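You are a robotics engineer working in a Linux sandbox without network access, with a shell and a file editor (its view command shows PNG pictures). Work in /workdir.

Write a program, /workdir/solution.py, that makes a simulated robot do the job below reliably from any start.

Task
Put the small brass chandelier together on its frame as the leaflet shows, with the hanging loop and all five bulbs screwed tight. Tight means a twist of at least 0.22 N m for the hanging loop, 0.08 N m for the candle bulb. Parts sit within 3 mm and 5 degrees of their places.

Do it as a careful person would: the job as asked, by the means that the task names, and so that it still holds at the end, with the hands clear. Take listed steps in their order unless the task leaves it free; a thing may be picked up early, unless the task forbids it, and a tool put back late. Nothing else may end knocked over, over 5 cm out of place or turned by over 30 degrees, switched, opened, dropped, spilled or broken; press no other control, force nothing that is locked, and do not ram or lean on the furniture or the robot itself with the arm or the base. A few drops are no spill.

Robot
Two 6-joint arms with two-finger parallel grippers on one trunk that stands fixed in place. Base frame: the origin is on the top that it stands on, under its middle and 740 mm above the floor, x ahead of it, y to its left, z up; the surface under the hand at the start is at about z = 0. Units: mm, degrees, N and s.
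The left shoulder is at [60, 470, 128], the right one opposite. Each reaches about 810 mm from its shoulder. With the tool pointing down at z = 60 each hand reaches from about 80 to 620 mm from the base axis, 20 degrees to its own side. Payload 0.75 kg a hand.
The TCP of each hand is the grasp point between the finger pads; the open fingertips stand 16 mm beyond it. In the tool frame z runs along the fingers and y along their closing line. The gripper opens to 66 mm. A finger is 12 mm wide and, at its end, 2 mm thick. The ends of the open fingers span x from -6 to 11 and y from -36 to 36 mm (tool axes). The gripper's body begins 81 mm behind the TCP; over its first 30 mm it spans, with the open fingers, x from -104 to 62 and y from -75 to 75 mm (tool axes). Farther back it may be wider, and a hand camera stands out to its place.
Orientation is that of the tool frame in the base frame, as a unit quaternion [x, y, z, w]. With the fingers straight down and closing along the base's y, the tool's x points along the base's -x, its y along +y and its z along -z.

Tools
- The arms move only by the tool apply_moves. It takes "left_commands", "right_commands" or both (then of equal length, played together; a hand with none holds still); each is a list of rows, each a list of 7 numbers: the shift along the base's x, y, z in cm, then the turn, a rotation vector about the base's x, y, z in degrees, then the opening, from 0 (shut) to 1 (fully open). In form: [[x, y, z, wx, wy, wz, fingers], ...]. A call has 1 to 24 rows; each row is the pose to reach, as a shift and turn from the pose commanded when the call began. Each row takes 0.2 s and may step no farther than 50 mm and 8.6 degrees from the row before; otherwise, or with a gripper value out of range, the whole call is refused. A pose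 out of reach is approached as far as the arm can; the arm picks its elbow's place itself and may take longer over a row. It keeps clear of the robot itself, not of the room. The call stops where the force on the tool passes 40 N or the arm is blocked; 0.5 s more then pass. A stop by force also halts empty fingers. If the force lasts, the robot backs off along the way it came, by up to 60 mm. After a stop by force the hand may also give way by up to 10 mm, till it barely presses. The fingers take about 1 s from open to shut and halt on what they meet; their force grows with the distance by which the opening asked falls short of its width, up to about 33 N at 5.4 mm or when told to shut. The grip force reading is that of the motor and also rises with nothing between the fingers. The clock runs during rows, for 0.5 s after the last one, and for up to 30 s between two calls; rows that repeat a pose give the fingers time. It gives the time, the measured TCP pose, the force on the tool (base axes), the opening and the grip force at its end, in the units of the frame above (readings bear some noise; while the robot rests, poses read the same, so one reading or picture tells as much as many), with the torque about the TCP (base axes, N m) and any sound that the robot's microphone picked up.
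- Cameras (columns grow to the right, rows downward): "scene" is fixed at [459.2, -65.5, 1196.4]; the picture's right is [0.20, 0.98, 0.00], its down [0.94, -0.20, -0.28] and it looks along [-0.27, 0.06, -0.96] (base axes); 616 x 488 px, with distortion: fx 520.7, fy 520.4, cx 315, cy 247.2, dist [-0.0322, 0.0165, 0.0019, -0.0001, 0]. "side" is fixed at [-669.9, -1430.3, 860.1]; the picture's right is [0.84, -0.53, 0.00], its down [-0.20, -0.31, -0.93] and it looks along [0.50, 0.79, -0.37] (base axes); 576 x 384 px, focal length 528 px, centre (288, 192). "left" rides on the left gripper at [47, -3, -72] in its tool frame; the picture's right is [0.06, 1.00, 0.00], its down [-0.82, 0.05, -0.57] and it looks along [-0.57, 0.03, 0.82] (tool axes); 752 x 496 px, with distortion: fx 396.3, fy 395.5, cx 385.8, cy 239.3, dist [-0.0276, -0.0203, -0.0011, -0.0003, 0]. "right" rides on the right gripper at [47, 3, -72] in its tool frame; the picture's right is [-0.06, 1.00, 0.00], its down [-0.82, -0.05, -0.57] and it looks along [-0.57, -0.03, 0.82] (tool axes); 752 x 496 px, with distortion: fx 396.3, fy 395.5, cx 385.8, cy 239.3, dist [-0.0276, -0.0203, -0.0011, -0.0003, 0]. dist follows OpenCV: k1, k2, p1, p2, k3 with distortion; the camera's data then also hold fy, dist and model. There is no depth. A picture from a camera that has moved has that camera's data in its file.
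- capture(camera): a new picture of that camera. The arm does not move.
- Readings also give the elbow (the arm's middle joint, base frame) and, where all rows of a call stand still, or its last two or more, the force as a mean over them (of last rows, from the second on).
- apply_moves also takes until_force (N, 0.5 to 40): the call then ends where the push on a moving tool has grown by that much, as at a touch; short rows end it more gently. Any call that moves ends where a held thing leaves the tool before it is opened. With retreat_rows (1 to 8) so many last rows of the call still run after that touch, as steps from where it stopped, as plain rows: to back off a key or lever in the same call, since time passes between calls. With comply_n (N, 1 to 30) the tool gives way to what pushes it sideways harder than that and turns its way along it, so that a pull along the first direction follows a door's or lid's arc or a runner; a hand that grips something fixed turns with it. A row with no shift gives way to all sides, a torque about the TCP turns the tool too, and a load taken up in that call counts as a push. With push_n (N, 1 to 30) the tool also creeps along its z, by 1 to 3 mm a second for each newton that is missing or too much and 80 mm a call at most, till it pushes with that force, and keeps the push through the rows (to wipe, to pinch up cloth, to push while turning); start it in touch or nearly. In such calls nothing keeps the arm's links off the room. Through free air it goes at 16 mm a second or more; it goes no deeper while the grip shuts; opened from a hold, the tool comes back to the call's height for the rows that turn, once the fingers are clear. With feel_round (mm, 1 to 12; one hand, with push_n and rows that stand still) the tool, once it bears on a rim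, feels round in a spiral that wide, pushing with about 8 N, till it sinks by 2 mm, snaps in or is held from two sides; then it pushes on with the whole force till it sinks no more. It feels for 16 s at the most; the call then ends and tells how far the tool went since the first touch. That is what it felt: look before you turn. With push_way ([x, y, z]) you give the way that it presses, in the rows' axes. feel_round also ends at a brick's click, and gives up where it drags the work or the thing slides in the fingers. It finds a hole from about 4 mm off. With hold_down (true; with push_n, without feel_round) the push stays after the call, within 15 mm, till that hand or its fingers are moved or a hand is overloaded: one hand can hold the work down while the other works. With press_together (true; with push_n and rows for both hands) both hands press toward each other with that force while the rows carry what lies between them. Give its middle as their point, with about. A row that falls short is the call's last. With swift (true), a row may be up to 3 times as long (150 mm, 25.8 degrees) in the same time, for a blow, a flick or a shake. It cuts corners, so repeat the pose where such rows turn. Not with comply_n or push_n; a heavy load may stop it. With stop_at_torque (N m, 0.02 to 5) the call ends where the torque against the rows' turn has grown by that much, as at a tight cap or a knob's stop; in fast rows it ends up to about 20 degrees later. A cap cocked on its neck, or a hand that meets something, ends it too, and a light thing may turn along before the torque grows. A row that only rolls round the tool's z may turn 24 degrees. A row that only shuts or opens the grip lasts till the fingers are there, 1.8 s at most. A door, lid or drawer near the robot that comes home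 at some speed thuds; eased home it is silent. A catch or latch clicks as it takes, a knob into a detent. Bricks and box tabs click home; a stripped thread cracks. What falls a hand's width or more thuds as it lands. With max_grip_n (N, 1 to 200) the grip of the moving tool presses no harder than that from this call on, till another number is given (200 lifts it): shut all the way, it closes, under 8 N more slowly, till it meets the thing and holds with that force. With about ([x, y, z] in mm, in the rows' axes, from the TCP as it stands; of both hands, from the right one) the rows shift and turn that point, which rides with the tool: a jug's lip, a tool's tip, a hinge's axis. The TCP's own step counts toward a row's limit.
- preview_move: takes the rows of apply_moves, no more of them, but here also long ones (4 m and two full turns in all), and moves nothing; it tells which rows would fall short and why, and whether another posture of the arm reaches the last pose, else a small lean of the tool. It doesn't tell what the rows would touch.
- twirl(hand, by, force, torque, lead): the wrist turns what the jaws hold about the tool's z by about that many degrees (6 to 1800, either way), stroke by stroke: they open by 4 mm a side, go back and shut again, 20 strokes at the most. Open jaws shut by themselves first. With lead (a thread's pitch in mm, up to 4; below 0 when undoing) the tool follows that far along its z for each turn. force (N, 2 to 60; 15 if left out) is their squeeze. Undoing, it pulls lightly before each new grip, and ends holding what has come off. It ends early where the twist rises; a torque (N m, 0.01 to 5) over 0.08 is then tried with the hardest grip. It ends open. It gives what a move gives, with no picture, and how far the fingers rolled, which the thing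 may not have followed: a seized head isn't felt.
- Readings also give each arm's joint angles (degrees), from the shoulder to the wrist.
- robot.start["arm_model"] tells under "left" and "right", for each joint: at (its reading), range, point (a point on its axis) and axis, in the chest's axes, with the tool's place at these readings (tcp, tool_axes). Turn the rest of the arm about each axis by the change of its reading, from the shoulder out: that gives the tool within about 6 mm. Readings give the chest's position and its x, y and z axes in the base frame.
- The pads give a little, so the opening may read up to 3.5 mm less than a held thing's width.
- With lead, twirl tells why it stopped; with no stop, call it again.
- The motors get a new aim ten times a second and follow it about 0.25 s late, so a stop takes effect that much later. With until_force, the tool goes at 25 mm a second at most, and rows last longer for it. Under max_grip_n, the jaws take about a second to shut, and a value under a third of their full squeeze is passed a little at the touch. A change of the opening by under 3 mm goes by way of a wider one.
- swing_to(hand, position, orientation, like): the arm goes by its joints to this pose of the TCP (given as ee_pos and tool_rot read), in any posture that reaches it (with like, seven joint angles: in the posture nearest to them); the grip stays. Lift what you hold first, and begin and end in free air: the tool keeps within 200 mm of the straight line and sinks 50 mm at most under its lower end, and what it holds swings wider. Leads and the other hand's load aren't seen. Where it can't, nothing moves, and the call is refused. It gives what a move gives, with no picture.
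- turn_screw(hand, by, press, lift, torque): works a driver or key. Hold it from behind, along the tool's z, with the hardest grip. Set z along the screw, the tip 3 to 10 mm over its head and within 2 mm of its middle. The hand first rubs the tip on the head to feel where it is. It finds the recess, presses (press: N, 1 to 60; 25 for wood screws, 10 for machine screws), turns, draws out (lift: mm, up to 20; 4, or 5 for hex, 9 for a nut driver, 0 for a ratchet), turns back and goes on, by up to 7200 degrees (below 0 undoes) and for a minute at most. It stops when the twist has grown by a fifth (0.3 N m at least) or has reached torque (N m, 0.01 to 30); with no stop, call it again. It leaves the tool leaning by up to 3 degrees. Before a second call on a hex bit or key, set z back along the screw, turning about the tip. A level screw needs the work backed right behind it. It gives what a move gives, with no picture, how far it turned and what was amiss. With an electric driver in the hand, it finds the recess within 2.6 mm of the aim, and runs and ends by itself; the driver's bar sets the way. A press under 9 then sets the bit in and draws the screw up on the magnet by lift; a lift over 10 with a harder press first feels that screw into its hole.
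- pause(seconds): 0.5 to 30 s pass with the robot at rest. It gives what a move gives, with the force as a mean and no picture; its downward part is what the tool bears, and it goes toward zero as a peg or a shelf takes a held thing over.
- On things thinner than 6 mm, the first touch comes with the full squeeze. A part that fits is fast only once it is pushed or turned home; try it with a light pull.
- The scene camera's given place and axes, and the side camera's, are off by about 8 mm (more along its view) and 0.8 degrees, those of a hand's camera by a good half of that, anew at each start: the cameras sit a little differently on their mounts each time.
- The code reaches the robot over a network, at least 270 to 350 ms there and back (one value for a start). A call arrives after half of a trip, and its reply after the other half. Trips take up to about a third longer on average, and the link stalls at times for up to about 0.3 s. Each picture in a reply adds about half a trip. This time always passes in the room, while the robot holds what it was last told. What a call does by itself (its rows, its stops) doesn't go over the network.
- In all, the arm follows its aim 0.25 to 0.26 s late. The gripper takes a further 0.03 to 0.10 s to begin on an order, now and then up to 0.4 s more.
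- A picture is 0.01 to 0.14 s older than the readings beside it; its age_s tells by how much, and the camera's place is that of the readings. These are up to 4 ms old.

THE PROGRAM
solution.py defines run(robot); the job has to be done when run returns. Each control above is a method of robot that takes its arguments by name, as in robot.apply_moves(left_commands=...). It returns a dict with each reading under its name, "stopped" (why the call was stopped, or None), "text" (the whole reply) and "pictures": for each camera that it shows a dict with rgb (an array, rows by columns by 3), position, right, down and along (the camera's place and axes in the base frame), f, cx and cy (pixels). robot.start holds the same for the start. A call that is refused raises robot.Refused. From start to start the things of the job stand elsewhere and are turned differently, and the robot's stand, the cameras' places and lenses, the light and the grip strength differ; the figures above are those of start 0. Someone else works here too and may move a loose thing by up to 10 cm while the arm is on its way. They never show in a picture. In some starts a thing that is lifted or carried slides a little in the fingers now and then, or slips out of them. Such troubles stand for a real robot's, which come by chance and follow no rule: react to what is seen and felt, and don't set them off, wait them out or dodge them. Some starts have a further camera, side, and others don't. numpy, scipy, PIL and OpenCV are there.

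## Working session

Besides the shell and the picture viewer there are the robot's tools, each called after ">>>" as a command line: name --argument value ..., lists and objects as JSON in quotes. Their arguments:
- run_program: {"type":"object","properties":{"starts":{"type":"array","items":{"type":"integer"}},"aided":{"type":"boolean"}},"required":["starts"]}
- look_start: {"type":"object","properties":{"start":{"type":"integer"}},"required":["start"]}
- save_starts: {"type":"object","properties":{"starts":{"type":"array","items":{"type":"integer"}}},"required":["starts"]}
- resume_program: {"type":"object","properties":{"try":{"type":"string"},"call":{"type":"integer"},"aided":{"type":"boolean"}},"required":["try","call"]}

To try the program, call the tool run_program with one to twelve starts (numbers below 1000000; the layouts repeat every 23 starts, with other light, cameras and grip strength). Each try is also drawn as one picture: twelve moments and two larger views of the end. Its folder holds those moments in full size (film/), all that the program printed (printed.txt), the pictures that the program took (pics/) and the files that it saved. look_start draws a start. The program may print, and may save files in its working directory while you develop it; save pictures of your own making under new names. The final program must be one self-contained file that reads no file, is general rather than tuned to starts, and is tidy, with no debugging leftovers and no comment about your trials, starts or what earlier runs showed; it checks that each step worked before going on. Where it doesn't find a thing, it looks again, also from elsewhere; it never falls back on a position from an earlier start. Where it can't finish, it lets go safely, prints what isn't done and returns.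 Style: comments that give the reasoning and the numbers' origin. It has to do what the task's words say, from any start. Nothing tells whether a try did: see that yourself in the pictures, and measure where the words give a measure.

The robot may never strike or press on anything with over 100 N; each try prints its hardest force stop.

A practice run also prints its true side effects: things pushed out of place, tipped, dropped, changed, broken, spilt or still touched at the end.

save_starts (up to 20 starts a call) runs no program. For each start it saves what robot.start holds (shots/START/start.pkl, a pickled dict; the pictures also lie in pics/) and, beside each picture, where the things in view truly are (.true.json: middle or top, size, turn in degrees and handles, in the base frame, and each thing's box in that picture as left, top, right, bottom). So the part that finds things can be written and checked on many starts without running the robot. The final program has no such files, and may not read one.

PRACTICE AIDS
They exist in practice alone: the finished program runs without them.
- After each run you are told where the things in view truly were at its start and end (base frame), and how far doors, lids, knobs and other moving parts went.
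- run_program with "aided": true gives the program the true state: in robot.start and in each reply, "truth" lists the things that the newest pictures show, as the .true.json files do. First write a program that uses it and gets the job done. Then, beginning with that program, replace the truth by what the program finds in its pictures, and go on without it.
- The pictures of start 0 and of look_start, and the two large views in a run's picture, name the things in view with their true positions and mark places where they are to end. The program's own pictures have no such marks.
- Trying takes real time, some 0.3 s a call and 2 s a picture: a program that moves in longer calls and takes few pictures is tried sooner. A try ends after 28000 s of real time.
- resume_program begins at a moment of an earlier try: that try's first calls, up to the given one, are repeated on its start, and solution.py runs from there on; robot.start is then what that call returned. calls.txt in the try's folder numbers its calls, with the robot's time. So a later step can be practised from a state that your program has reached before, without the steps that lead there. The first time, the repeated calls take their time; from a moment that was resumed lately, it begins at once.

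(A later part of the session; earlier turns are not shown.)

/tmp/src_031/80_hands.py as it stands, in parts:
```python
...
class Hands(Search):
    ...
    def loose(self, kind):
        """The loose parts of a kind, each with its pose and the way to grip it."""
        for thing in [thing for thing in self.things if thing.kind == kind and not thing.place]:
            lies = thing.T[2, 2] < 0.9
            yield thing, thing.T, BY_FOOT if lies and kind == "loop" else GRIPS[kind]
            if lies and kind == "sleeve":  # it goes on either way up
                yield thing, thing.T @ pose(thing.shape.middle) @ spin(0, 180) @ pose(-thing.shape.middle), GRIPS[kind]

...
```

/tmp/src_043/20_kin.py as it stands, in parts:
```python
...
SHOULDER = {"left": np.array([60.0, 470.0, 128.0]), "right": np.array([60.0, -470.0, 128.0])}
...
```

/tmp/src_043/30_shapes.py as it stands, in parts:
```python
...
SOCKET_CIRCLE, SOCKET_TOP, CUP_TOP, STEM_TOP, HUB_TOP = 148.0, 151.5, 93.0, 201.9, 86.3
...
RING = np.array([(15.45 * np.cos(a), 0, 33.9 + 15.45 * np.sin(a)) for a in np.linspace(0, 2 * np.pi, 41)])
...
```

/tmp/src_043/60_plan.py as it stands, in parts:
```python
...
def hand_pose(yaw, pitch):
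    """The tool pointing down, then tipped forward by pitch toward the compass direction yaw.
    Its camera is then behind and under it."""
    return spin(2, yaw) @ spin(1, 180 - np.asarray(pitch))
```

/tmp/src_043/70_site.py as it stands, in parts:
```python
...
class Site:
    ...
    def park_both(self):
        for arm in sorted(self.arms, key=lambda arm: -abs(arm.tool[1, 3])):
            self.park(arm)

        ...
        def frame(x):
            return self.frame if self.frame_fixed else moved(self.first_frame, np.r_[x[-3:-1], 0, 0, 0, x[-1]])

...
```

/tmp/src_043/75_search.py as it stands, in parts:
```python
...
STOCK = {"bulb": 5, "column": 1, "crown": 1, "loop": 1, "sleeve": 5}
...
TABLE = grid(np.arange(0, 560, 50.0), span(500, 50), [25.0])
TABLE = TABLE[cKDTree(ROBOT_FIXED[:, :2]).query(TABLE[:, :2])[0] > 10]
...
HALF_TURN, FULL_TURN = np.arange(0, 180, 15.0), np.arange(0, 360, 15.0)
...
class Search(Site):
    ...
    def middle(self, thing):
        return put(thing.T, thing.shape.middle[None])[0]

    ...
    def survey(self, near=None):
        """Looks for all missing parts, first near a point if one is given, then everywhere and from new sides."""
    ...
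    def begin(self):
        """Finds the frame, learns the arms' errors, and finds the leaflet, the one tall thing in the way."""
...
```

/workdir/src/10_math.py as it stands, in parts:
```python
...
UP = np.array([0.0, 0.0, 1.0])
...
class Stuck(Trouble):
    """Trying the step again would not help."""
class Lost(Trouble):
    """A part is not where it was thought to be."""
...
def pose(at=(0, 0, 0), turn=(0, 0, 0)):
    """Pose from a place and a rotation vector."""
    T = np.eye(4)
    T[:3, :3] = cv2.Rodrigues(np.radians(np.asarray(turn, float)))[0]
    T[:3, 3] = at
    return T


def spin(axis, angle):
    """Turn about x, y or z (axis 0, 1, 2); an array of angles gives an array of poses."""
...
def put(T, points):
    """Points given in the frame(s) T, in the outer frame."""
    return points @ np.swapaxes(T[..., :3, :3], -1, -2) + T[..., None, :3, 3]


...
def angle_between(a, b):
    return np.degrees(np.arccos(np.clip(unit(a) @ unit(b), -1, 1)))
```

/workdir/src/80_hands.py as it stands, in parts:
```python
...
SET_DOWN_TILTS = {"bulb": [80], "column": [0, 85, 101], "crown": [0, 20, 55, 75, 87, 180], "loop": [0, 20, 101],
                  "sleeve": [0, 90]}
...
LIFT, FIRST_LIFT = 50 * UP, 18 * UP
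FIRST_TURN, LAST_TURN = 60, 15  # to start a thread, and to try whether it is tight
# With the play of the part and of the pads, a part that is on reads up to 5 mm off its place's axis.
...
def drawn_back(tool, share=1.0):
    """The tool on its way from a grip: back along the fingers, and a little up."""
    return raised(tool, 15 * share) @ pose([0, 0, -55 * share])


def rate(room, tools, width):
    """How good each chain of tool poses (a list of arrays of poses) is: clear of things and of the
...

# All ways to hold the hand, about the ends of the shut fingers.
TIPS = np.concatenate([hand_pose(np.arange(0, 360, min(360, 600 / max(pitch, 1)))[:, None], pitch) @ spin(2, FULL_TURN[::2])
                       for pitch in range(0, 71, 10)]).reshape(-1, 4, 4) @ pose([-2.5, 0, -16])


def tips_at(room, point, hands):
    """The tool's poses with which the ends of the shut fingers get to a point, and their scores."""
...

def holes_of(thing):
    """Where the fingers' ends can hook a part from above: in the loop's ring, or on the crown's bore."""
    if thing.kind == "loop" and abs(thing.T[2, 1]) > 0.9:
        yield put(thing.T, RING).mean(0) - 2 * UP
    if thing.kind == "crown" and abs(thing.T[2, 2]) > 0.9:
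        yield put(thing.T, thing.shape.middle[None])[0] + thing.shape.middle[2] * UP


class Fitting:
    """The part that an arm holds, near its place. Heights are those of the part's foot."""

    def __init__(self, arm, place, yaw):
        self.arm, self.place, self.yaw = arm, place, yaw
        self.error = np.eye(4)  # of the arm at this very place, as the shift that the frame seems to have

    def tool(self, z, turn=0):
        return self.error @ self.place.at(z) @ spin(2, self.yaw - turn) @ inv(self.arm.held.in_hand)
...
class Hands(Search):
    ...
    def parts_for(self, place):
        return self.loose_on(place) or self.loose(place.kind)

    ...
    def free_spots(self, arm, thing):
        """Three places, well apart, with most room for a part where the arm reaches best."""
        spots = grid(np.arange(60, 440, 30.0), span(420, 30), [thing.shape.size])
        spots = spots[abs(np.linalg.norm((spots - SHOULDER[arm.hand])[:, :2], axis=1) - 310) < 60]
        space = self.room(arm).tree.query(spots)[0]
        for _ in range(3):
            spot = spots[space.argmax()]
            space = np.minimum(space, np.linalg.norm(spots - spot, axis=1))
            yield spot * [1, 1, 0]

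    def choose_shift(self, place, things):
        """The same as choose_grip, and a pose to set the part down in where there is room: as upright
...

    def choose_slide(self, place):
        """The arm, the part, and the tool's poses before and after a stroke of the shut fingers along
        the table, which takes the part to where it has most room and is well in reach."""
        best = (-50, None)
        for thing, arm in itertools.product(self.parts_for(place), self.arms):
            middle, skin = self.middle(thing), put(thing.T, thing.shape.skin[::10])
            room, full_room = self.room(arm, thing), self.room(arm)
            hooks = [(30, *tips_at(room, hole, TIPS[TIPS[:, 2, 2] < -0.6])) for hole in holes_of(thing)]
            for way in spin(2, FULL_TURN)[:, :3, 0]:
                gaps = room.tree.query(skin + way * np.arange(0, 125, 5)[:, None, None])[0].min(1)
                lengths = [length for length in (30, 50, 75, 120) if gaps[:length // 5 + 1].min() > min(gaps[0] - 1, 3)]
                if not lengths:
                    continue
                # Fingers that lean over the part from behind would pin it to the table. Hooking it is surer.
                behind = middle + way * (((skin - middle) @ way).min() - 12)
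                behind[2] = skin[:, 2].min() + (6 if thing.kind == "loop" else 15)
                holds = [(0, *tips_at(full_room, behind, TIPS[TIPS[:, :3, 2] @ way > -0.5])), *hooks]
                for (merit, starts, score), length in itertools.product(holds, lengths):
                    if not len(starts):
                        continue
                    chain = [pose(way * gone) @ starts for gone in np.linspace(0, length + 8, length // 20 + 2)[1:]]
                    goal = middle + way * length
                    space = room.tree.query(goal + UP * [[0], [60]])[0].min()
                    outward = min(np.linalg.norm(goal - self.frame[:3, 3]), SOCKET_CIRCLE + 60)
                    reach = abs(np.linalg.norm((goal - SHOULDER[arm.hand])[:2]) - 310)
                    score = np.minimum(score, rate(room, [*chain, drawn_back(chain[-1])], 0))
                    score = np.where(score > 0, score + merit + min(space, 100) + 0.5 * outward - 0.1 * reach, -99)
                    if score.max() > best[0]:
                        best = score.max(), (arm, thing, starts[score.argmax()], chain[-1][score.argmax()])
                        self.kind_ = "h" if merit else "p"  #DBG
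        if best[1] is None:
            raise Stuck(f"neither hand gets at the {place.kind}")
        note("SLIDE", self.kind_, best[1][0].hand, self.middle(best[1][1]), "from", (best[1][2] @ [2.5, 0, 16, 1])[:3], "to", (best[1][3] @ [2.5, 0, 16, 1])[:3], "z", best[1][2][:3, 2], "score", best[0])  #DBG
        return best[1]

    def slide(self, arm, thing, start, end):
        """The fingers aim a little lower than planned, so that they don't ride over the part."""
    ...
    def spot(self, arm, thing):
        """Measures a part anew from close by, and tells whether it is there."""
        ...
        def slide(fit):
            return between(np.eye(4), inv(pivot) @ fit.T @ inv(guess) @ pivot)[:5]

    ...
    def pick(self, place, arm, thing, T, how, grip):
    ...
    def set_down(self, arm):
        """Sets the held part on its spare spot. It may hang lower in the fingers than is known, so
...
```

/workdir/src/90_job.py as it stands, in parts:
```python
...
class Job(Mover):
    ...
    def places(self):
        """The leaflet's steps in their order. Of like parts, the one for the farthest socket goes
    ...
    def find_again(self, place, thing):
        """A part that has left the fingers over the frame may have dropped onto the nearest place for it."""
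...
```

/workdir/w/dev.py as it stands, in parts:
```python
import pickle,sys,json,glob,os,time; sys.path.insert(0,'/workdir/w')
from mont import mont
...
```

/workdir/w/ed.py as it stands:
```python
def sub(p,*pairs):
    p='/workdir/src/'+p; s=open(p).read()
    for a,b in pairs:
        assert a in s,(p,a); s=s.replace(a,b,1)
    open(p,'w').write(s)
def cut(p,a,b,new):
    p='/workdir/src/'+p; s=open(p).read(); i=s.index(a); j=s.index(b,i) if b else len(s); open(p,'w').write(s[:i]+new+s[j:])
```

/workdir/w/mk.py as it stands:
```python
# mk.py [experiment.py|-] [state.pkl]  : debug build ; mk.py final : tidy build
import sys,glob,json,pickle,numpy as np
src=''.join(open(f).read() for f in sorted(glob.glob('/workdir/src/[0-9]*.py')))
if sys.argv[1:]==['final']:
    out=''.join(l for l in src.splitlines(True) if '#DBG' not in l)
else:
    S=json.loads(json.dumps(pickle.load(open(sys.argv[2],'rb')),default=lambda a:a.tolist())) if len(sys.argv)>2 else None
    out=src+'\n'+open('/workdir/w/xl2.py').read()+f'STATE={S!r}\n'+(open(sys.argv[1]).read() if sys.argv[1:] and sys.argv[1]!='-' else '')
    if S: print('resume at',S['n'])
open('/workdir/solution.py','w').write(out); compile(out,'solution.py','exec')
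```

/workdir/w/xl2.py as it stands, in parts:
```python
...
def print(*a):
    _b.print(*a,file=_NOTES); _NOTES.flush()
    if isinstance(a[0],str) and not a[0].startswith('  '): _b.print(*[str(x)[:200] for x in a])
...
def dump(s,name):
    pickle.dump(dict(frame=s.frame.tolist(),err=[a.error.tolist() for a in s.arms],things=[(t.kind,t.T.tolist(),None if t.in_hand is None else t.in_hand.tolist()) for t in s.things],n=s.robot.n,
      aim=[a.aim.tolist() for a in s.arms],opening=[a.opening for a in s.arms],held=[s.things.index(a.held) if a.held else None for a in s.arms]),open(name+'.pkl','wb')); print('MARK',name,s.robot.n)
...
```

```bash
cd /workdir; python3 - <<'E'
import sys; sys.path.insert(0,'/workdir/w')
from ed import *
cut('80_hands.py','def holes_of(','class Fitting:','''def hollows(thing):
    """Where the fingers' ends can hook a part from above: in the loop's ring, on the crown's bore,
    or in the column's waist and neck."""
    if thing.kind == "loop" and abs(thing.T[2, 1]) > 0.9:
        return put(thing.T, RING.mean(0)[None]) - 2 * UP
    if thing.kind == "crown" and abs(thing.T[2, 2]) > 0.9:
        return put(thing.T, thing.shape.middle[None]) + thing.shape.middle[2] * UP
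    if thing.kind == "column" and abs(thing.T[2, 2]) < 0.5:
        return put(thing.T, UP * [[9], [73.5]]) + UP * [[13.8], [9.7]]
    return []


''')
sub('80_hands.py',("for hole in holes_of(thing)]","for hole in hollows(thing)]"),
("""                holds = [(0, *tips_at(full_room, behind, TIPS[TIPS[:, :3, 2] @ way > -0.5])), *hooks]
""","""                holds = [(0, *tips_at(full_room, behind, TIPS[TIPS[:, :3, 2] @ way > -0.5]))]
                if thing.kind != "column" or abs(way @ thing.T[:3, 2]) > 0.8:
                    holds += hooks
"""))
E
export OMP_NUM_THREADS=1; (V=0 timeout 560 python3 /tmp/t60.py frame 20 0 > /tmp/o1.txt 2>&1 ; V=0 timeout 400 python3 /tmp/t60.py foot 8 0 1 2 >> /tmp/o1.txt 2>&1 ) & V=0 timeout 560 python3 /tmp/t60.py mast 10 0 1 2 > /tmp/o2.txt 2>&1; wait; cat /tmp/o1.txt /tmp/o2.txt
```

```text
0 ok    L10 column up 0.09 at [205.  41.] r 99 a 162 h end [102. 101.] 7s
1 ok    L22 column up -0.19 at [382. 153.] r 165 a 60 h end [395. 202.] 11s
2 ok    L12 column up 0.09 at [254.  37.] r 99 a 164 h end [170. 122.] 4s
3 ok    L22 column up 0.09 at [202. 135.] r 159 a 128 h end [202. 255.] 12s
4 ok    L4 column up 0.09 at [313. 104.] r 95 a 82 hs end [ 60. 150.] 9s
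5 ok    L2 column up 0.09 at [414. 138.] r 172 a 48 h end [445. 254.] 5s
6 ok    L19 column up -0.19 at [182. 116.] r 158 a 138 s end [ 60. 150.] 4s
7 ok    L1 column up -0.19 at [237.  87.] r 99 a 129 hs end [210. 240.] 7s
8 ok    L2 column up 0.09 at [209. 129.] r 150 a 127 s end [ 330. -240.] 3s
9 ok    L16 column up 0.09 at [307.  77.] r 67 a 84 hs end [ 60. 150.] 7s
10 ok    L13 column up 0.09 at [337.  95.] r 93 a 66 h end [337. 215.] 4s
11 ok    L18 column up -0.19 at [156.  73.] r 157 a 156 s end [ 60. 150.] 3s
12 ok    L0 column up -0.19 at [189. 144.] r 174 a 130 s end [ 180. -210.] 3s
13 ok    L17 column up -0.19 at [157.  63.] r 153 a 160 hs end [240. 270.] 12s
14 ok    L14 column up 0.09 at [206.  50.] r 102 a 157 s end [120. 210.] 4s
15 STUCK L0 column up -0.19 at [324.  67.] r 62 a 68  end [324.  67.] 4s
16 ok    L8 column up -0.19 at [323.  92.] r 85 a 75 hs end [420. 420.] 10s
17 ok    L1 column up 0.09 at [229. 175.] r 179 a 113 h end [186. 200.] 10s
18 ok    L17 column up -0.19 at [115.  28.] r 186 a 174 ps end [240. 270.] 11s
19 ok    L7 column up -0.19 at [365. 123.] r 131 a 60 s end [ 60. 150.] 3s
== frame 0 19 of 20
0 ok    L10 column up -0.19 at [182. 499.] r 503 a 104 h end [242. 603.] 14s
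1 ok    L22 column up -0.19 at [197. 468.] r 470 a 103 ch end [300. 528.] 15s
2 ok    L12 column up -0.19 at [236. 531.] r 533 a 102  end [236. 531.] 1s
3 ok    L22 column up 0.09 at [179. 448.] r 455 a 105 chs end [120. 120.] 20s
4 ok    L4 column up 0.09 at [113. 298.] r 343 a 123  end [113. 298.] 1s
5 ok    L2 column up 0.09 at [ 61. 291.] r 368 a 130  end [ 61. 291.] 1s
6 ok    L19 column up -0.19 at [216. 398.] r 397 a 102 s end [330. 270.] 4s
7 ok    L1 column up 0.09 at [185. 499.] r 502 a 103 h end [301. 468.] 12s
== foot 0 8 of 8
0 ok    L11 crown up 1.00 at [192. 392.] r 397 a 106  end [192. 392.] 1s
1 ok    L8 crown up 1.00 at [189. 377.] r 383 a 107  end [189. 377.] 1s
2 ok    L22 crown up -1.00 at [248. 490.] r 482 a 96 s end [423. 431.] 3s
3 ok    L21 crown up -1.00 at [ 23. 328.] r 422 a 131 s end [417. 409.] 2s
4 ok    L21 crown up 0.57 at [203. 358.] r 362 a 106  end [203. 358.] 1s
5 ok    L2 crown up 0.57 at [ 54. 316.] r 393 a 129  end [ 54. 316.] 1s
6 ok    L17 crown up -1.00 at [191. 335.] r 343 a 109 s end [417. 379.] 3s
7 ok    L11 crown up 1.00 at [221. 477.] r 474 a 100  end [221. 477.] 1s
== foot 1 8 of 8
0 ok    L14 loop up -0.19 at [146. 352.] r 375 a 114 cch end [199. 298.] 11s
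1 ok    L14 loop up -0.19 at [ 26. 304.] r 401 a 133 c end [ 26. 304.] 3s
2 ok    L17 loop up -0.19 at [202. 419.] r 421 a 103 s end [420. 390.] 1s
3 ok    L22 loop up -0.19 at [ 45. 317.] r 399 a 130 cs end [210. 240.] 4s
4 ok    L11 loop up -0.19 at [188. 486.] r 489 a 103 ch end [308. 486.] 14s
5 ok    L4 loop up -0.19 at [170. 377.] r 389 a 110 cch end [286. 346.] 9s
6 ok    L4 loop up -0.19 at [163. 378.] r 392 a 110 cch end [267. 318.] 10s
7 ok    L22 loop up -0.19 at [158. 324.] r 344 a 114 c end [158. 324.] 2s
== foot 2 8 of 8
0 ok    L10 column up -0.19 at [-5. 82.] r 314 a 167 h end [-90. 167.] 8s
1 ok    L22 column up -0.19 at [109.  13.] r 191 a 179 hs end [390. 330.] 12s
2 ok    L12 column up 0.09 at [19. 79.] r 338 a 168 s end [150. 150.] 3s
3 ok    L22 column up 0.09 at [66. 84.] r 246 a 162 s end [  60. -120.] 4s
4 ok    L4 column up 0.09 at [109.  28.] r 192 a 175 h end [ 78. 144.] 10s
5 ok    L2 column up 0.09 at [112.  -2.] r 188 a -176 h end [ 81. 114.] 9s
6 ok    L19 column up -0.19 at [55. 91.] r 258 a 162  end [55. 91.] 1s
7 ok    L1 column up 0.09 at [ 98. -19.] r 204 a -172 h end [  98. -139.] 9s
8 ok    L2 column up 0.09 at [64. 81.] r 246 a 163  end [64. 81.] 1s
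9 ok    L16 column up -0.19 at [ 95. -27.] r 208 a -170 h end [ 127. -143.] 8s
== mast 0 10 of 10
0 ok    L11 crown up 1.00 at [55. 75.] r 253 a 165  end [55. 75.] 2s
1 ok    L8 crown up 1.00 at [65. 73.] r 244 a 165  end [65. 73.] 2s
2 ok    L22 crown up -1.00 at [90. 16.] r 211 a 178 hs end [420. 432.] 10s
3 ok    L21 crown up 0.57 at [56. 58.] r 248 a 169  end [56. 58.] 1s
4 ok    L21 crown up 0.57 at [78. 82.] r 233 a 162  end [78. 82.] 1s
5 ok    L2 crown up 1.00 at [111.  13.] r 189 a 179 h end [ 80. 129.] 10s
6 ok    L17 crown up -1.00 at [92. 75.] r 218 a 163 s end [417. 379.] 3s
7 ok    L11 crown up 1.00 at [10. 98.] r 303 a 163  end [10. 98.] 1s
8 ok    L5 crown up 0.57 at [90. 33.] r 212 a 174  end [90. 33.] 2s
9 ok    L22 crown up 0.57 at [21. 81.] r 288 a 166  end [21. 81.] 1s
== mast 1 10 of 10
0 ok    L14 loop up -0.19 at [75. 46.] r 228 a 171  end [75. 46.] 0s
1 ok    L14 loop up -0.19 at [103. -22.] r 200 a -171 h end [  72. -138.] 8s
2 ok    L17 loop up -0.19 at [98. 61.] r 208 a 166 hs end [330. 300.] 8s
3 ok    L22 loop up -0.19 at [ 93. -11.] r 209 a -174 h end [  61. -127.] 5s
4 ok    L11 loop up -0.19 at [ 45. 101.] r 271 a 160 s end [360. 300.] 1s
5 ok    L4 loop up -0.19 at [62. 60.] r 243 a 168 h end [  2. 164.] 4s
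6 ok    L4 loop up -0.19 at [60. 56.] r 244 a 169 s end [  60. -210.] 1s
7 ok    L22 loop up -0.19 at [95. 55.] r 209 a 168 ss end [210. 240.] 1s
8 ok    L10 loop up -0.19 at [90.  0.] r 210 a -177 h end [ 121. -116.] 5s
9 ok    L3 loop up -0.19 at [56. 75.] r 252 a 165 ch end [ 56. 150.] 10s
== mast 2 10 of 10
```

```bash
cd /workdir; python3 - <<'E'
import sys; sys.path.insert(0,'/workdir/w')
from ed import *
cut('80_hands.py','    def choose_slide(self','        if best[1] is None:\n            raise Stuck(f"neither','''    def rate_spot(self, room, spot):
        """A part had best lie where it has room, out from under the frame, and well in reach."""
        space = min(100, room.tree.query(spot + UP * [[0], [60]])[0].min())
        outward = min(np.linalg.norm(spot - self.frame[:3, 3]), SOCKET_CIRCLE + 60)
        reach = abs(np.linalg.norm((spot - SHOULDER[room.arm.hand])[:2]) - BEST_REACH)
        astray = max(0, np.linalg.norm((TABLE - spot)[:, :2], axis=1).min() - 35)
        return space + 0.5 * outward - 0.1 * reach - 3 * astray

    def choose_slide(self, place):
        """The arm, the part, and the tool's poses before and after a stroke of the shut fingers along
        the table, which takes the part to a better spot. Hooking it is surer than pushing it."""
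        best = (-99, None)
        for thing, arm in itertools.product(self.parts_for(place), self.arms):
            middle, skin = self.middle(thing), put(thing.T, thing.shape.skin[::10])
            room, full_room = self.room(arm, thing), self.room(arm)
            hooks = [(30, *tips_at(room, hollow, TIPS[TIPS[:, 2, 2] < -0.6])) for hollow in hollows(thing)]
            for way in spin(2, FULL_TURN)[:, :3, 0]:
                gaps = room.tree.query(skin + way * np.arange(0, 125, 5)[:, None, None])[0].min(1)
                lengths = [length for length in (30, 50, 75, 120) if gaps[:length // 5 + 1].min() > min(gaps[0] - 1, 3)]
                if not lengths:
                    continue
                behind = middle + way * (((skin - middle) @ way).min() - 12)
                behind[2] = skin[:, 2].min() + (6 if thing.kind == "loop" else 15)
                # Fingers that lean over the part from behind would pin it to the table.
                holds = [(0, *tips_at(full_room, behind, TIPS[TIPS[:, :3, 2] @ way > -0.5]))]
                if thing.kind != "column" or abs(way @ thing.T[:3, 2]) > 0.8:
                    holds += hooks
                for (merit, starts, score), length in itertools.product(holds, lengths):
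                    if not len(starts):
                        continue
                    chain = [pose(way * gone) @ starts for gone in np.linspace(0, length + 8, length // 20 + 2)[1:]]
                    score = np.minimum(score, rate(room, [*chain, drawn_back(chain[-1])], 0))
                    k, total = score.argmax(), score.max() + merit + self.rate_spot(room, middle + way * length)
                    if score[k] > 0 and total > best[0]:
                        best = total, (arm, thing, starts[k], chain[-1][k])
                        self.kind_ = "h" if merit else "p"  #DBG
''')
sub('80_hands.py',("axis=1) - 310) < 60]","axis=1) - BEST_REACH) < 60]"),
("FIRST_TURN, LAST_TURN =","BEST_REACH = 310  # this far from its shoulder a hand can be turned most freely\nFIRST_TURN, LAST_TURN ="),
('''TIPS = np.concatenate([hand_pose(np.arange(0, 360, min(360, 600 / max(pitch, 1)))[:, None], pitch) @ spin(2, FULL_TURN[::2])
                       for pitch in range(0, 71, 10)]).reshape(-1, 4, 4) @ pose([-2.5, 0, -16])
''','''TIPS = np.concatenate([hand_pose(yaw, pitch) @ spin(2, FULL_TURN[::2]) @ pose([-2.5, 0, -16])
                       for pitch in range(0, 71, 10) for yaw in np.arange(0, 360, 600 / max(pitch, 1))])
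'''),("# All ways to hold the hand, about the ends of the shut fingers.","# Ways to hold the hand, about the ends of the shut fingers: their directions are some 10 degrees apart."))
E
cat w/xl2.py | head -70
cat > /tmp/x52.py <<'E'
def xrun(sp):
    job=Job(sp); job.begin(); job.survey(); job.steps=job.places()
    rng=np.random.default_rng(int(abs(sp.start['left_ee_pos'][0]*1000+sp.start['right_wrist_force'][0]*77)))
    def one(place):
        arm,th,start,end=job.choose_slide(place); m0=job.middle(th); t0=_time.process_time()
        job.slide(arm,th,start,end); job.find_again(place,th); th=job.loose(place.kind)[0]; m=job.middle(th)
        r=np.linalg.norm((m-job.frame[:3,3])[:2])
        print(f'RESULT {place.kind} {job.kind_} pitch {angle_between(start[:3,2],-UP):.0f} plan {(end-start)[:2,3].round()} got {(m-m0)[:2].round()} r {r:.0f} up {th.T[2,2]:.2f} n={sp.n} cpu {_time.process_time()-t0:.0f}')
        return r
    for k in rng.permutation(3):
        place=job.steps[k]
        try:
            if place.kind!='crown':
                keep=SET_DOWN_TILTS[place.kind]; SET_DOWN_TILTS[place.kind]=[101]
                def spots(arm,thing):
                    S=np.array([job.frame[:3,3]+r*np.array([np.cos(a),np.sin(a),0]) for r in (200,220,240) for a in np.radians(np.arange(55,160,5))])
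                    sp_=job.room(arm,thing).tree.query(S+30*UP)[0]
                    for _ in range(2):
                        s_=S[sp_.argmax()]; sp_=np.minimum(sp_,np.linalg.norm(S-s_,axis=1)); yield s_
                job.free_spots=spots; way,goal=job.choose_shift(place,job.loose(place.kind)); del job.free_spots
                if way is None: way,goal=job.choose_shift(place,job.loose(place.kind))
                SET_DOWN_TILTS[place.kind]=keep
                try:
                    job.pick(place,*way); way[1].spare_spot=goal; job.set_down(way[0])
                    if not job.spot(way[0],way[1]): raise Lost(way[1])
                except Lost as e: job.find_again(place,e.thing)
            job.rate_spot=lambda room,spot: 200-2*abs(np.linalg.norm((spot-job.frame[:3,3])[:2])-90)
            for _ in range(2):
                if one(place)<135: break
            del job.rate_spot
            for _ in range(3):
                if one(place)>170: break
        except Trouble as e:
            print('FAILED',place.kind,e); job.__dict__.pop('rate_spot',None); STOCK[place.kind]=0
    job.park_both()
E
python3 w/mk.py /tmp/x52.py
```

```text
import pickle,time as _time
np.set_printoptions(precision=1,suppress=True,linewidth=220)
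np.set_printoptions(legacy='1.25')
NAMES={'brass column':'column','brass crown':'crown','candle sleeve':'sleeve','candle bulb':'bulb','hanging loop':'loop','leaflet':'leaflet','bulb holder':'holder'}
LOG=[]; KEPT=[]; SPY=[None]
import builtins as _b; _NOTES=open('notes.txt','w')
def print(*a):
    _b.print(*a,file=_NOTES); _NOTES.flush()
    if isinstance(a[0],str) and not a[0].startswith('  '): _b.print(*[str(x)[:200] for x in a])
def _f(x):
    if isinstance(x,(float,np.floating)): return str(round(float(x),2))
    if isinstance(x,tuple): return '('+' '.join(map(_f,x))+')'
    return str(x)
def note(*a,picture=None,T=None,thing=None):
    s=SPY[0]; txt=' '.join(map(_f,a)); tag=''
    if picture is not None:
        KEPT.append(dict(tag=txt,hand=picture.arm.hand,n=s.n,shot=picture.shot,T=picture.T,given=picture.given,tool=picture.T@inv(picture.arm.lens(picture.arm.error)),width=picture.arm.width,fit=T,kind=thing.kind if thing else 'frame')); tag=f'[k{len(KEPT)-1}]'
    if thing is not None and s.truth:
        c=put(T,thing.shape.middle[None])[0]; L=[t for t in s.truth if NAMES.get(t['name'])==thing.kind]
        if L: t=min(L,key=lambda t:np.linalg.norm(t['centre']-c)); tag+=f" est-truth {c-t['centre']} tilt {t['tilt']}"
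    print(s.n,txt,tag)
_develop=Arm.develop
def _dev(self,shot):
    p=_develop(self,shot); p.shot=SPY[0].shots; return p
Arm.develop=_dev
_run=globals().get('run')
def run(robot):
    t0=_time.process_time()
    try: (globals().get('xrun') or _run)(Spy(robot))
    finally: pickle.dump(LOG,open('log.pkl','wb')); pickle.dump(KEPT,open('kept.pkl','wb')); print('cpu',round(_time.process_time()-t0),'calls',SPY[0].n)
class Spy:
    def __init__(s,robot): s.r=robot; s.start=robot.start; s.Refused=robot.Refused; s.n=0; s.shots=0; s.truth=robot.start.get('truth'); SPY[0]=s
    def __getattr__(s,name):
        def f(**kw):
            s.n+=1; r=getattr(s.r,name)(**kw); s.shots+=name=='capture'
            LOG.append(dict(n=s.n,name=name,kw=kw,r={k:v for k,v in r.items() if k!='pictures'}))
            if name=='capture': s.truth=r.get('truth')
            if r.get('stopped'): print('  STOP',s.n,r['stopped'][:200])
            for l in r['text'].split('\n'):
                if not l.startswith(('time','left_','right_','chest','left joints','right joints','stops so far','stopped')) and name!='capture': print('  TEXT',s.n,l[:200])
            return r
        return f
def resume(sp,cls,fx=300):
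    P={h:sp.r.capture(camera=h)['pictures'][h] for h in HANDS}; sp.start=dict(sp.r.pause(seconds=.5),pictures=P)
    s=cls(sp); s.frame=s.first_frame=np.array(STATE.get('frame',pose([fx,10,0]))); s.frame_fixed=True; s.floor=0; sp.n=STATE['n']+3
    for k,T,H in STATE['things']: t=Thing(k,np.array(T)); t.in_hand=None if H is None else np.array(H); s.things.append(t)
    for i,a in enumerate(s.arms):
        a.error=np.array(STATE['err'][i]); a.view=a.develop(P[a.hand])
        if 'aim' in STATE:
            a.aim=np.array(STATE['aim'][i]); a.opening=STATE['opening'][i]; a.held=None if STATE['held'][i] is None else s.things[STATE['held'][i]]
    s.margin=lambda a:20
    s.sight_frame=lambda p:True
    return s
def dump(s,name):
    pickle.dump(dict(frame=s.frame.tolist(),err=[a.error.tolist() for a in s.arms],things=[(t.kind,t.T.tolist(),None if t.in_hand is None else t.in_hand.tolist()) for t in s.things],n=s.robot.n,
      aim=[a.aim.tolist() for a in s.arms],opening=[a.opening for a in s.arms],held=[s.things.index(a.held) if a.held else None for a in s.arms]),open(name+'.pkl','wb')); print('MARK',name,s.robot.n)
def truth_of(s,arm,kind,near):
    arm.picture(); L=[t for t in s.robot.truth or [] if NAMES.get(t['name'])==kind]
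    if L: t=min(L,key=lambda t:np.linalg.norm(t['centre']-near)); print('   truth',{k:v for k,v in t.items() if k not in('box','name','size')})
def park(s,a):
    sg=1 if a.hand=='left' else -1
    s.travel(a,a.joints_for(pose([200,sg*330,330])@hand_pose(-sg*45,25)))
```

```bash
cd /workdir; cat w/rp.py; cat /tmp/t54.py; cat src/40_vision.py
```

```text
# replays a run offline with its own solution.py and pickles the job's state at each call of the named methods
import sys,pickle,glob,json,cv2,numpy as np,os
class End(BaseException): pass
class Replay:
    class Refused(Exception): pass
    def __init__(s,run):
        s.d=f'/workdir/runs/{run}'; s.L=pickle.load(open(s.d+'/log.pkl','rb')); s.i=0
        st=int(run.split('start')[1]); fs=sorted(glob.glob(s.d+'/pics/*.png'),key=lambda f:int(os.path.basename(f).split('_')[0]))
        s.fs=[f for f in fs if not os.path.basename(f).startswith('000_')]
        s.start=pickle.load(open(f'/workdir/shots/{st}/start.pkl','rb'))
    def __getattr__(s,name):
        def f(**kw):
            if s.i>=len(s.L): raise End
            e=s.L[s.i]; s.i+=1; assert e['name']==name,(s.i,e['name'],name); r=dict(e['r'])
            if name=='capture':
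                f=s.fs.pop(0); d=json.load(open(f[:-4]+'.json')); d['rgb']=cv2.imread(f)[...,::-1].copy(); d['file']=f; r['pictures']={kw['camera']:d}
            return r
        return f
if __name__=='__main__':
    run=sys.argv[1]; stop=int(sys.argv[2]); G={'__name__':'sol'}; exec(open(f'/workdir/runs/{run}/solution.py').read(),G)
    os.chdir('/tmp'); R=Replay(run); D=[]
    P=G['Picture']; init=P.__init__
    def i2(s,shot): init(s,shot); s.file=shot.get('file')
    P.__init__=i2
    def snap(job,pictures,tag):
        D.append(dict(tag=tag,n=R.i,frame=job.frame,err=[a.error for a in job.arms],things=[(t.kind,t.T,bool(t.place)) for t in job.things],truth=job.robot.truth,
            pics=[dict(file=p.file,T=p.T,robot=p.robot,free=p.free.astype(bool),hand=p.arm.hand if p.arm else None) for p in pictures]))
        pickle.dump(D,open(f'/tmp/ds_{run}.pkl','wb'))
        if len(D)>=stop: raise End
    S=G['Search']; idf=S.identify; lk=G['likely']
    def identify(job,pictures,points):
        snap(job,pictures,'identify')
        if len(D)<=2 or not os.environ.get('SKIP'): idf(job,pictures,points)
    S.identify=identify
    def likely(pictures,shape,*a):
        if shape is G['SHAPES']['leaflet']: f=sys._getframe(1).f_locals; snap(f['self'],f['pictures'],'leaflet')
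        return lk(pictures,shape,*a)
    G['likely']=likely
    try: G['_run'](G['Spy'](R))
    except End: pass
import sys; sys.path.insert(0,'/tmp')
from t19 import *
def load(run,k):
    D=pickle.load(open(f'/tmp/ds_{run}.pkl','rb'))[k]
    s=Job(Fake(9)); s.frame=D['frame']
    for k,T,pl in D['things']: t=Thing(k,T); t.place=pl or None; s.things.append(t)
    P=[];R=[]
    for p in D['pics']:
        sh=shot(p['file'][:-4]); q=Picture(sh); q.T=p['T']; q.free=p['free'].astype(np.float32); q.robot=p['robot']; P.append(q); R.append(sh['rgb'])
    return s,P,R
if __name__=='__main__':
  ims=[]
  for run,k in (('041_start20019',2),('041_start20019',3),('039_start7001',2)):
    s,P,R=load(run,k); V_=[s.uncluttered(p) for p in P]
    for v in V_:
        for t in s.things: v.blank(put(t.T,t.shape.skin[::5]),2)
    X,Y=np.arange(0,560,5.),span(500,5); pts=grid(X,Y,[25.]); num=den=0
    for v in V_:
        busy=cv2.GaussianBlur(np.linalg.norm(v.grain(0.5),axis=2),(0,0),12); free=cv2.GaussianBlur(v.free,(0,0),12)
        u=v.project(pts).reshape(len(X),len(Y),2); num=num+sample(busy,u); den=den+sample(free,u)
    sc=num/(den+1); print(sc.max(),pts[sc.argmax()]); sc2=sc.ravel().copy()
    for i in range(6):
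        j=sc2.argmax(); print('  ',pts[j,:2],round(float(sc2[j]),3)); sc2[np.linalg.norm(pts-pts[j],axis=1)<50]=0
    ims.append(cv2.resize(cv2.applyColorMap((sc*600).clip(0,255).astype(np.uint8),cv2.COLORMAP_JET),None,fx=4,fy=4)[::-1,::-1])
  cv2.imwrite('/tmp/a.png',np.vstack(ims))

# ------------------------------------------------------------------ vision
# Things are found and measured by laying their outlines over the edges in a picture. That needs
# no fixed colours or brightness, which differ from camera to camera.

# Corners of one finger (tool axes; y counts outward from its pad).
FINGER = np.array([(x, y, z) for z, xs, ys in ((17, (-3, 8), (0, 3)), (-30, (-23, 20), (3, 18)),
                                               (-52, (-33, 28), (4, 27)), (-66, (-26, 22), (4, 27)))
                   for x in xs for y in ys], float)


def camera_pose(shot):
    """The camera's pose as the robot gives it."""
    axes = np.array([shot["right"], shot["down"], shot["along"]], float).T
    return pose(shot["position"], Rotation.from_matrix(axes).as_rotvec(degrees=True))


def sample(image, pixels):
    at = pixels.astype(np.float32)
    return cv2.remap(image, at[..., 0], at[..., 1], cv2.INTER_LINEAR)


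class Picture:
    def __init__(self, shot):
        self.given = self.T = camera_pose(shot)
        self.arm = None
        self.focal = np.array([shot["f"], shot.get("fy") or shot["f"]])
        self.centre = np.array([shot["cx"], shot["cy"]])
        self.dist = np.zeros(5) if shot.get("dist") is None else np.array(shot["dist"], float)
        # The root evens out grain and contrast between light and shade. Colour differences are
        # weighted up, as they mark the edge of a thing better than its shading does.
        r, g, b = np.moveaxis(cv2.GaussianBlur(16 * np.sqrt(shot["rgb"] + np.float32(4)), (0, 0), 0.7), -1, 0)
        self.tones = np.dstack([(r + g + b) / 3, 2.5 * (r - g), 1.5 * (g - b)])
        self.free = np.pad(np.ones(np.array(r.shape) - 8, np.float32), 4)
        self.grains = {}

    def bare(self):
        """The same without its pixels."""
        out = copy.copy(self)
        out.tones = out.free = out.grains = None
        return out

    def twin(self):
        """The same, to blank more of it."""
        out = copy.copy(self)
        out.free, out.grains = self.free.copy(), {}
        return out

    @property
    def eye(self):
        return self.T[:3, 3]

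    def project(self, points):
        T = self.T.astype(points.dtype)
        x, y, depth = (T[:3, :3].T @ (points.reshape(-1, 3) - T[:3, 3]).T).reshape(3, *points.shape[:-1])
        # The lens model folds back far outside the picture, so points out there are pinned.
        x, y = np.clip([x, y] / np.maximum(depth, 1e-3), -1.2, 1.2)
        k1, k2, p1, p2, k3, fx, fy, cx, cy = map(float, [*self.dist, *self.focal, *self.centre])
        r2 = x * x + y * y
        scale = 1 + r2 * (k1 + r2 * (k2 + r2 * k3)) + 2 * (p1 * y + p2 * x)
        return np.stack([(x * scale + p2 * r2) * fx + cx, (y * scale + p1 * r2) * fy + cy], -1)

    def blank(self, points, margin):
        """Leaves out the part of the picture that a convex thing with these corners covers."""
        p = (points - self.eye) @ self.T[:3, :3]
        hull = cv2.convexHull((p[:, :2] / np.maximum(p[:, 2:], 2) * self.focal + self.centre).astype(np.int32))
        cv2.fillPoly(self.free, [hull], 0)
        cv2.polylines(self.free, [hull], True, 0, 2 * margin + 1)
        self.grains = {}

    def blank_balls(self, middles, radii):
        """The same for a set of balls."""
        x, y, depth = ((middles - self.eye) @ self.T[:3, :3]).T
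        radii = np.broadcast_to(radii, depth.shape)
        ahead = 1.2 * depth > np.max([abs(x), abs(y), radii], 0)
        for pixel, radius in zip(self.project(middles[ahead]), (radii / depth)[ahead] * self.focal[0]):
            cv2.circle(self.free, (int(pixel[0]), int(pixel[1])), int(radius) + 2, 0, -1)

    def shows(self, points):
        return sample(self.free, self.project(points).reshape(-1, points.shape[-2], 2)).reshape(points.shape[:-1]) > 0.9

    def grain(self, blur):
        """Edge direction at each pixel as (cos, sin) of twice its angle, near length 1 on a clear edge."""
        if blur not in self.grains:
            smooth = cv2.GaussianBlur(self.tones, (0, 0), 0.8)
            gx, gy = cv2.Sobel(smooth, -1, 1, 0) / 8, cv2.Sobel(smooth, -1, 0, 1) / 8
            field = np.dstack([(gx * gx - gy * gy).sum(2), 2 * (gx * gy).sum(2)])
            field *= (self.free / (np.linalg.norm(field, axis=2) + 16))[..., None]
            self.grains[blur] = cv2.GaussianBlur(field, (0, 0), blur)
        return self.grains[blur]

    def outline(self, shape, T, others=(), spacing=4):
        """Points of the shape's outline that nothing hides, at least spacing pixels apart, and their tangents."""
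        eye = put(inv(T), self.eye[None])[0]
        lines = np.concatenate([piece.outline(eye) for piece in shape.pieces])
        sight = lines[:, 0] - eye
        run = np.cumsum(np.linalg.norm(np.cross(lines[:, 1], sight), axis=1) / (sight ** 2).sum(1)) * self.focal[0]
        lines = lines[np.diff(run // spacing, prepend=0) > 0] @ T[:3, :3].T
        lines[:, 0] += T[:3, 3]
        for other, U in [(shape, T), *others]:
            lines = lines[~other.hides(U, lines[:, 0] + 0.4 * lines[:, 2], self.eye)]
        return lines[:, 0], lines[:, 1]

    def crossing(self, points, tangents):
        """Pixels of outline points, and the direction across the outline there."""
        pixels = self.project(points)
        way = unit(self.project(points + 0.2 * tangents) - pixels)
        return pixels, way[..., ::-1] * [1, -1]

    def edges(self, pixels, across, reach):
        """How far across from each pixel the likeliest edge lies, and how strong it is."""
        s = np.arange(-reach - 1, reach + 1.1, 0.5)
        line = pixels[:, None] + s[:, None] * across[:, None]
        tones = sum(sample(self.tones, line + side * across[:, None, ::-1] * [1, -1]) for side in (-1.2, 0, 1.2)) / 3
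        change = np.linalg.norm(tones[:, 2:] - tones[:, :-2], axis=2) * (sample(self.free, line)[:, 1:-1] > 0.9)
        a, b, c, s = change[:, :-2], change[:, 1:-1], change[:, 2:], s[2:-2]
        peaks = b * ((b >= a) & (b > c))
        best = np.arange(len(b)), (peaks * np.exp(-(s / reach) ** 2)).argmax(1)
        between_samples = 0.25 * (a - c)[best] / np.minimum((a - 2 * b + c)[best], -1e-6)
        return s[best[1]] + np.clip(between_samples, -0.5, 0.5), peaks[best]


def match(picture, shape, T, tries, blur, others=()):
    """How well the edges follow the shape at each of the poses tries (all near T), and how much
    of its outline is in view there; both are 1 at the most."""
    points, tangents = picture.outline(shape, T, others, spacing=max(3, 2 * blur))
    if len(points) < 5:
        return np.zeros((2, len(tries)))
    few = slice(0, None, len(points) // 150 + 1)
    x, y = picture.crossing(points[few], tangents[few])[1].T
    pixels = picture.project(put(tries.astype(np.float32), put(inv(T), points[few]).astype(np.float32)))
    grain = sample(picture.grain(blur), pixels).reshape(len(tries), -1)
    return grain @ np.c_[x * x - y * y, 2 * x * y].ravel() / len(x), sample(picture.free, pixels).mean(1)


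class Fit:
    """Moves a shape from the pose T till its outline lies on the edges in all the pictures.

    spread: how far (3 shifts, 3 turns; in the axes of pivot and about it) it may lie from guess.
    reaches: how many pixels to either side each round looks for an edge."""

    def __init__(self, pictures, shape, T, pivot, spread, reaches, others=(), guess=None):
        guess = T if guess is None else guess
        step = between(np.eye(4), inv(pivot) @ T @ inv(guess) @ pivot)
        for reach in reaches:
            self.T = pivot @ pose(step[:3], step[3:]) @ inv(pivot) @ guess
            self.sureness = np.diag(1 / np.square(spread, dtype=float))
            pull = -self.sureness @ step
            self.seen = self.hits = 0
            for picture in pictures:
                points, tangents = picture.outline(shape, self.T, others)
                if len(points) == 0:
                    continue
                free = picture.shows(points)
                if not free.any():
                    continue
                points = points[free]
                pixels, across = picture.crossing(points, tangents[free])
                off, strength = picture.edges(pixels, across, reach)
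                shift = np.stack([((picture.project(points + 0.1 * axis) - pixels) * across).sum(1) * 10
                                  for axis in pivot[:3, :3].T], 1)
                slope = np.c_[shift, np.radians(np.cross(put(inv(pivot), points) - step[:3], shift))]
                # Faint edges count little, and so do those that disagree with the rest. Neighbouring
                # points err together, so each is trusted to 2 pixels only.
                weight = np.clip((strength - 2) / 8, 0, 1) / (1 + (off / max(0.7, reach / 4)) ** 2) ** 2 / 4
                self.sureness += slope.T @ (slope * weight[:, None])
                pull += slope.T @ (weight * off)
                self.seen += len(points)
                self.hits += int(((abs(off) < 1.2) & (strength > 3)).sum())
            step = step + np.linalg.solve(self.sureness, pull)
        self.T = pivot @ pose(step[:3], step[3:]) @ inv(pivot) @ guess
        self.share = self.hits / max(self.seen, 1)


def grid(*axes):
    return np.stack(np.meshgrid(*axes, indexing="ij"), -1).reshape(-1, len(axes))


def span(half, step):
    return np.arange(-round(half / step), round(half / step) + 1) * step


def poses(steps):
    """Poses from rows of a shift and a rotation vector."""
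    T = np.tile(np.eye(4), (len(steps), 1, 1))
    T[:, :3, :3], T[:, :3, 3] = Rotation.from_rotvec(steps[:, 3:], degrees=True).as_matrix(), steps[:, :3]
    return T
```

```bash
cd /workdir; cat >> w/xl2.py <<'E'
_identify=Search.identify; _SNAPS=[]
def _idf(job,pictures,points):
    _SNAPS.append(dict(n=SPY[0].n,frame=job.frame,points=points,things=[(t.kind,t.T,bool(t.place)) for t in job.things],
        pics=[dict(shot=p.shot,T=p.T,robot=p.robot,free=np.packbits(p.free>0.5,axis=1),hand=p.arm.hand) for p in pictures]))
    _identify(job,pictures,points); _SNAPS[-1]['after']=[(t.kind,t.T,bool(t.place)) for t in job.things]; pickle.dump(_SNAPS,open('ds.pkl','wb'))
Search.identify=_idf
E
python3 w/mk.py /tmp/x52.py; export OMP_NUM_THREADS=1; V=0 timeout 560 python3 /tmp/t60.py frame 3 0 2
```

```text
0 ok    L10 column up 0.09 at [205.  41.] r 99 a 162 h end [102. 101.] 7s
1 ok    L22 column up -0.19 at [382. 153.] r 165 a 60 h end [395. 202.] 11s
2 ok    L12 column up 0.09 at [254.  37.] r 99 a 164 h end [170. 122.] 4s
== frame 0 3 of 3
0 ok    L14 loop up -0.19 at [285. 124.] r 115 a 98 cch end [254. 240.] 9s
1 ok    L14 loop up -0.19 at [432.  92.] r 155 a 32 hs end [360. 330.] 7s
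2 ok    L17 loop up -0.19 at [275. 188.] r 180 a 98 s end [300. 360.] 1s
== frame 2 3 of 3
```

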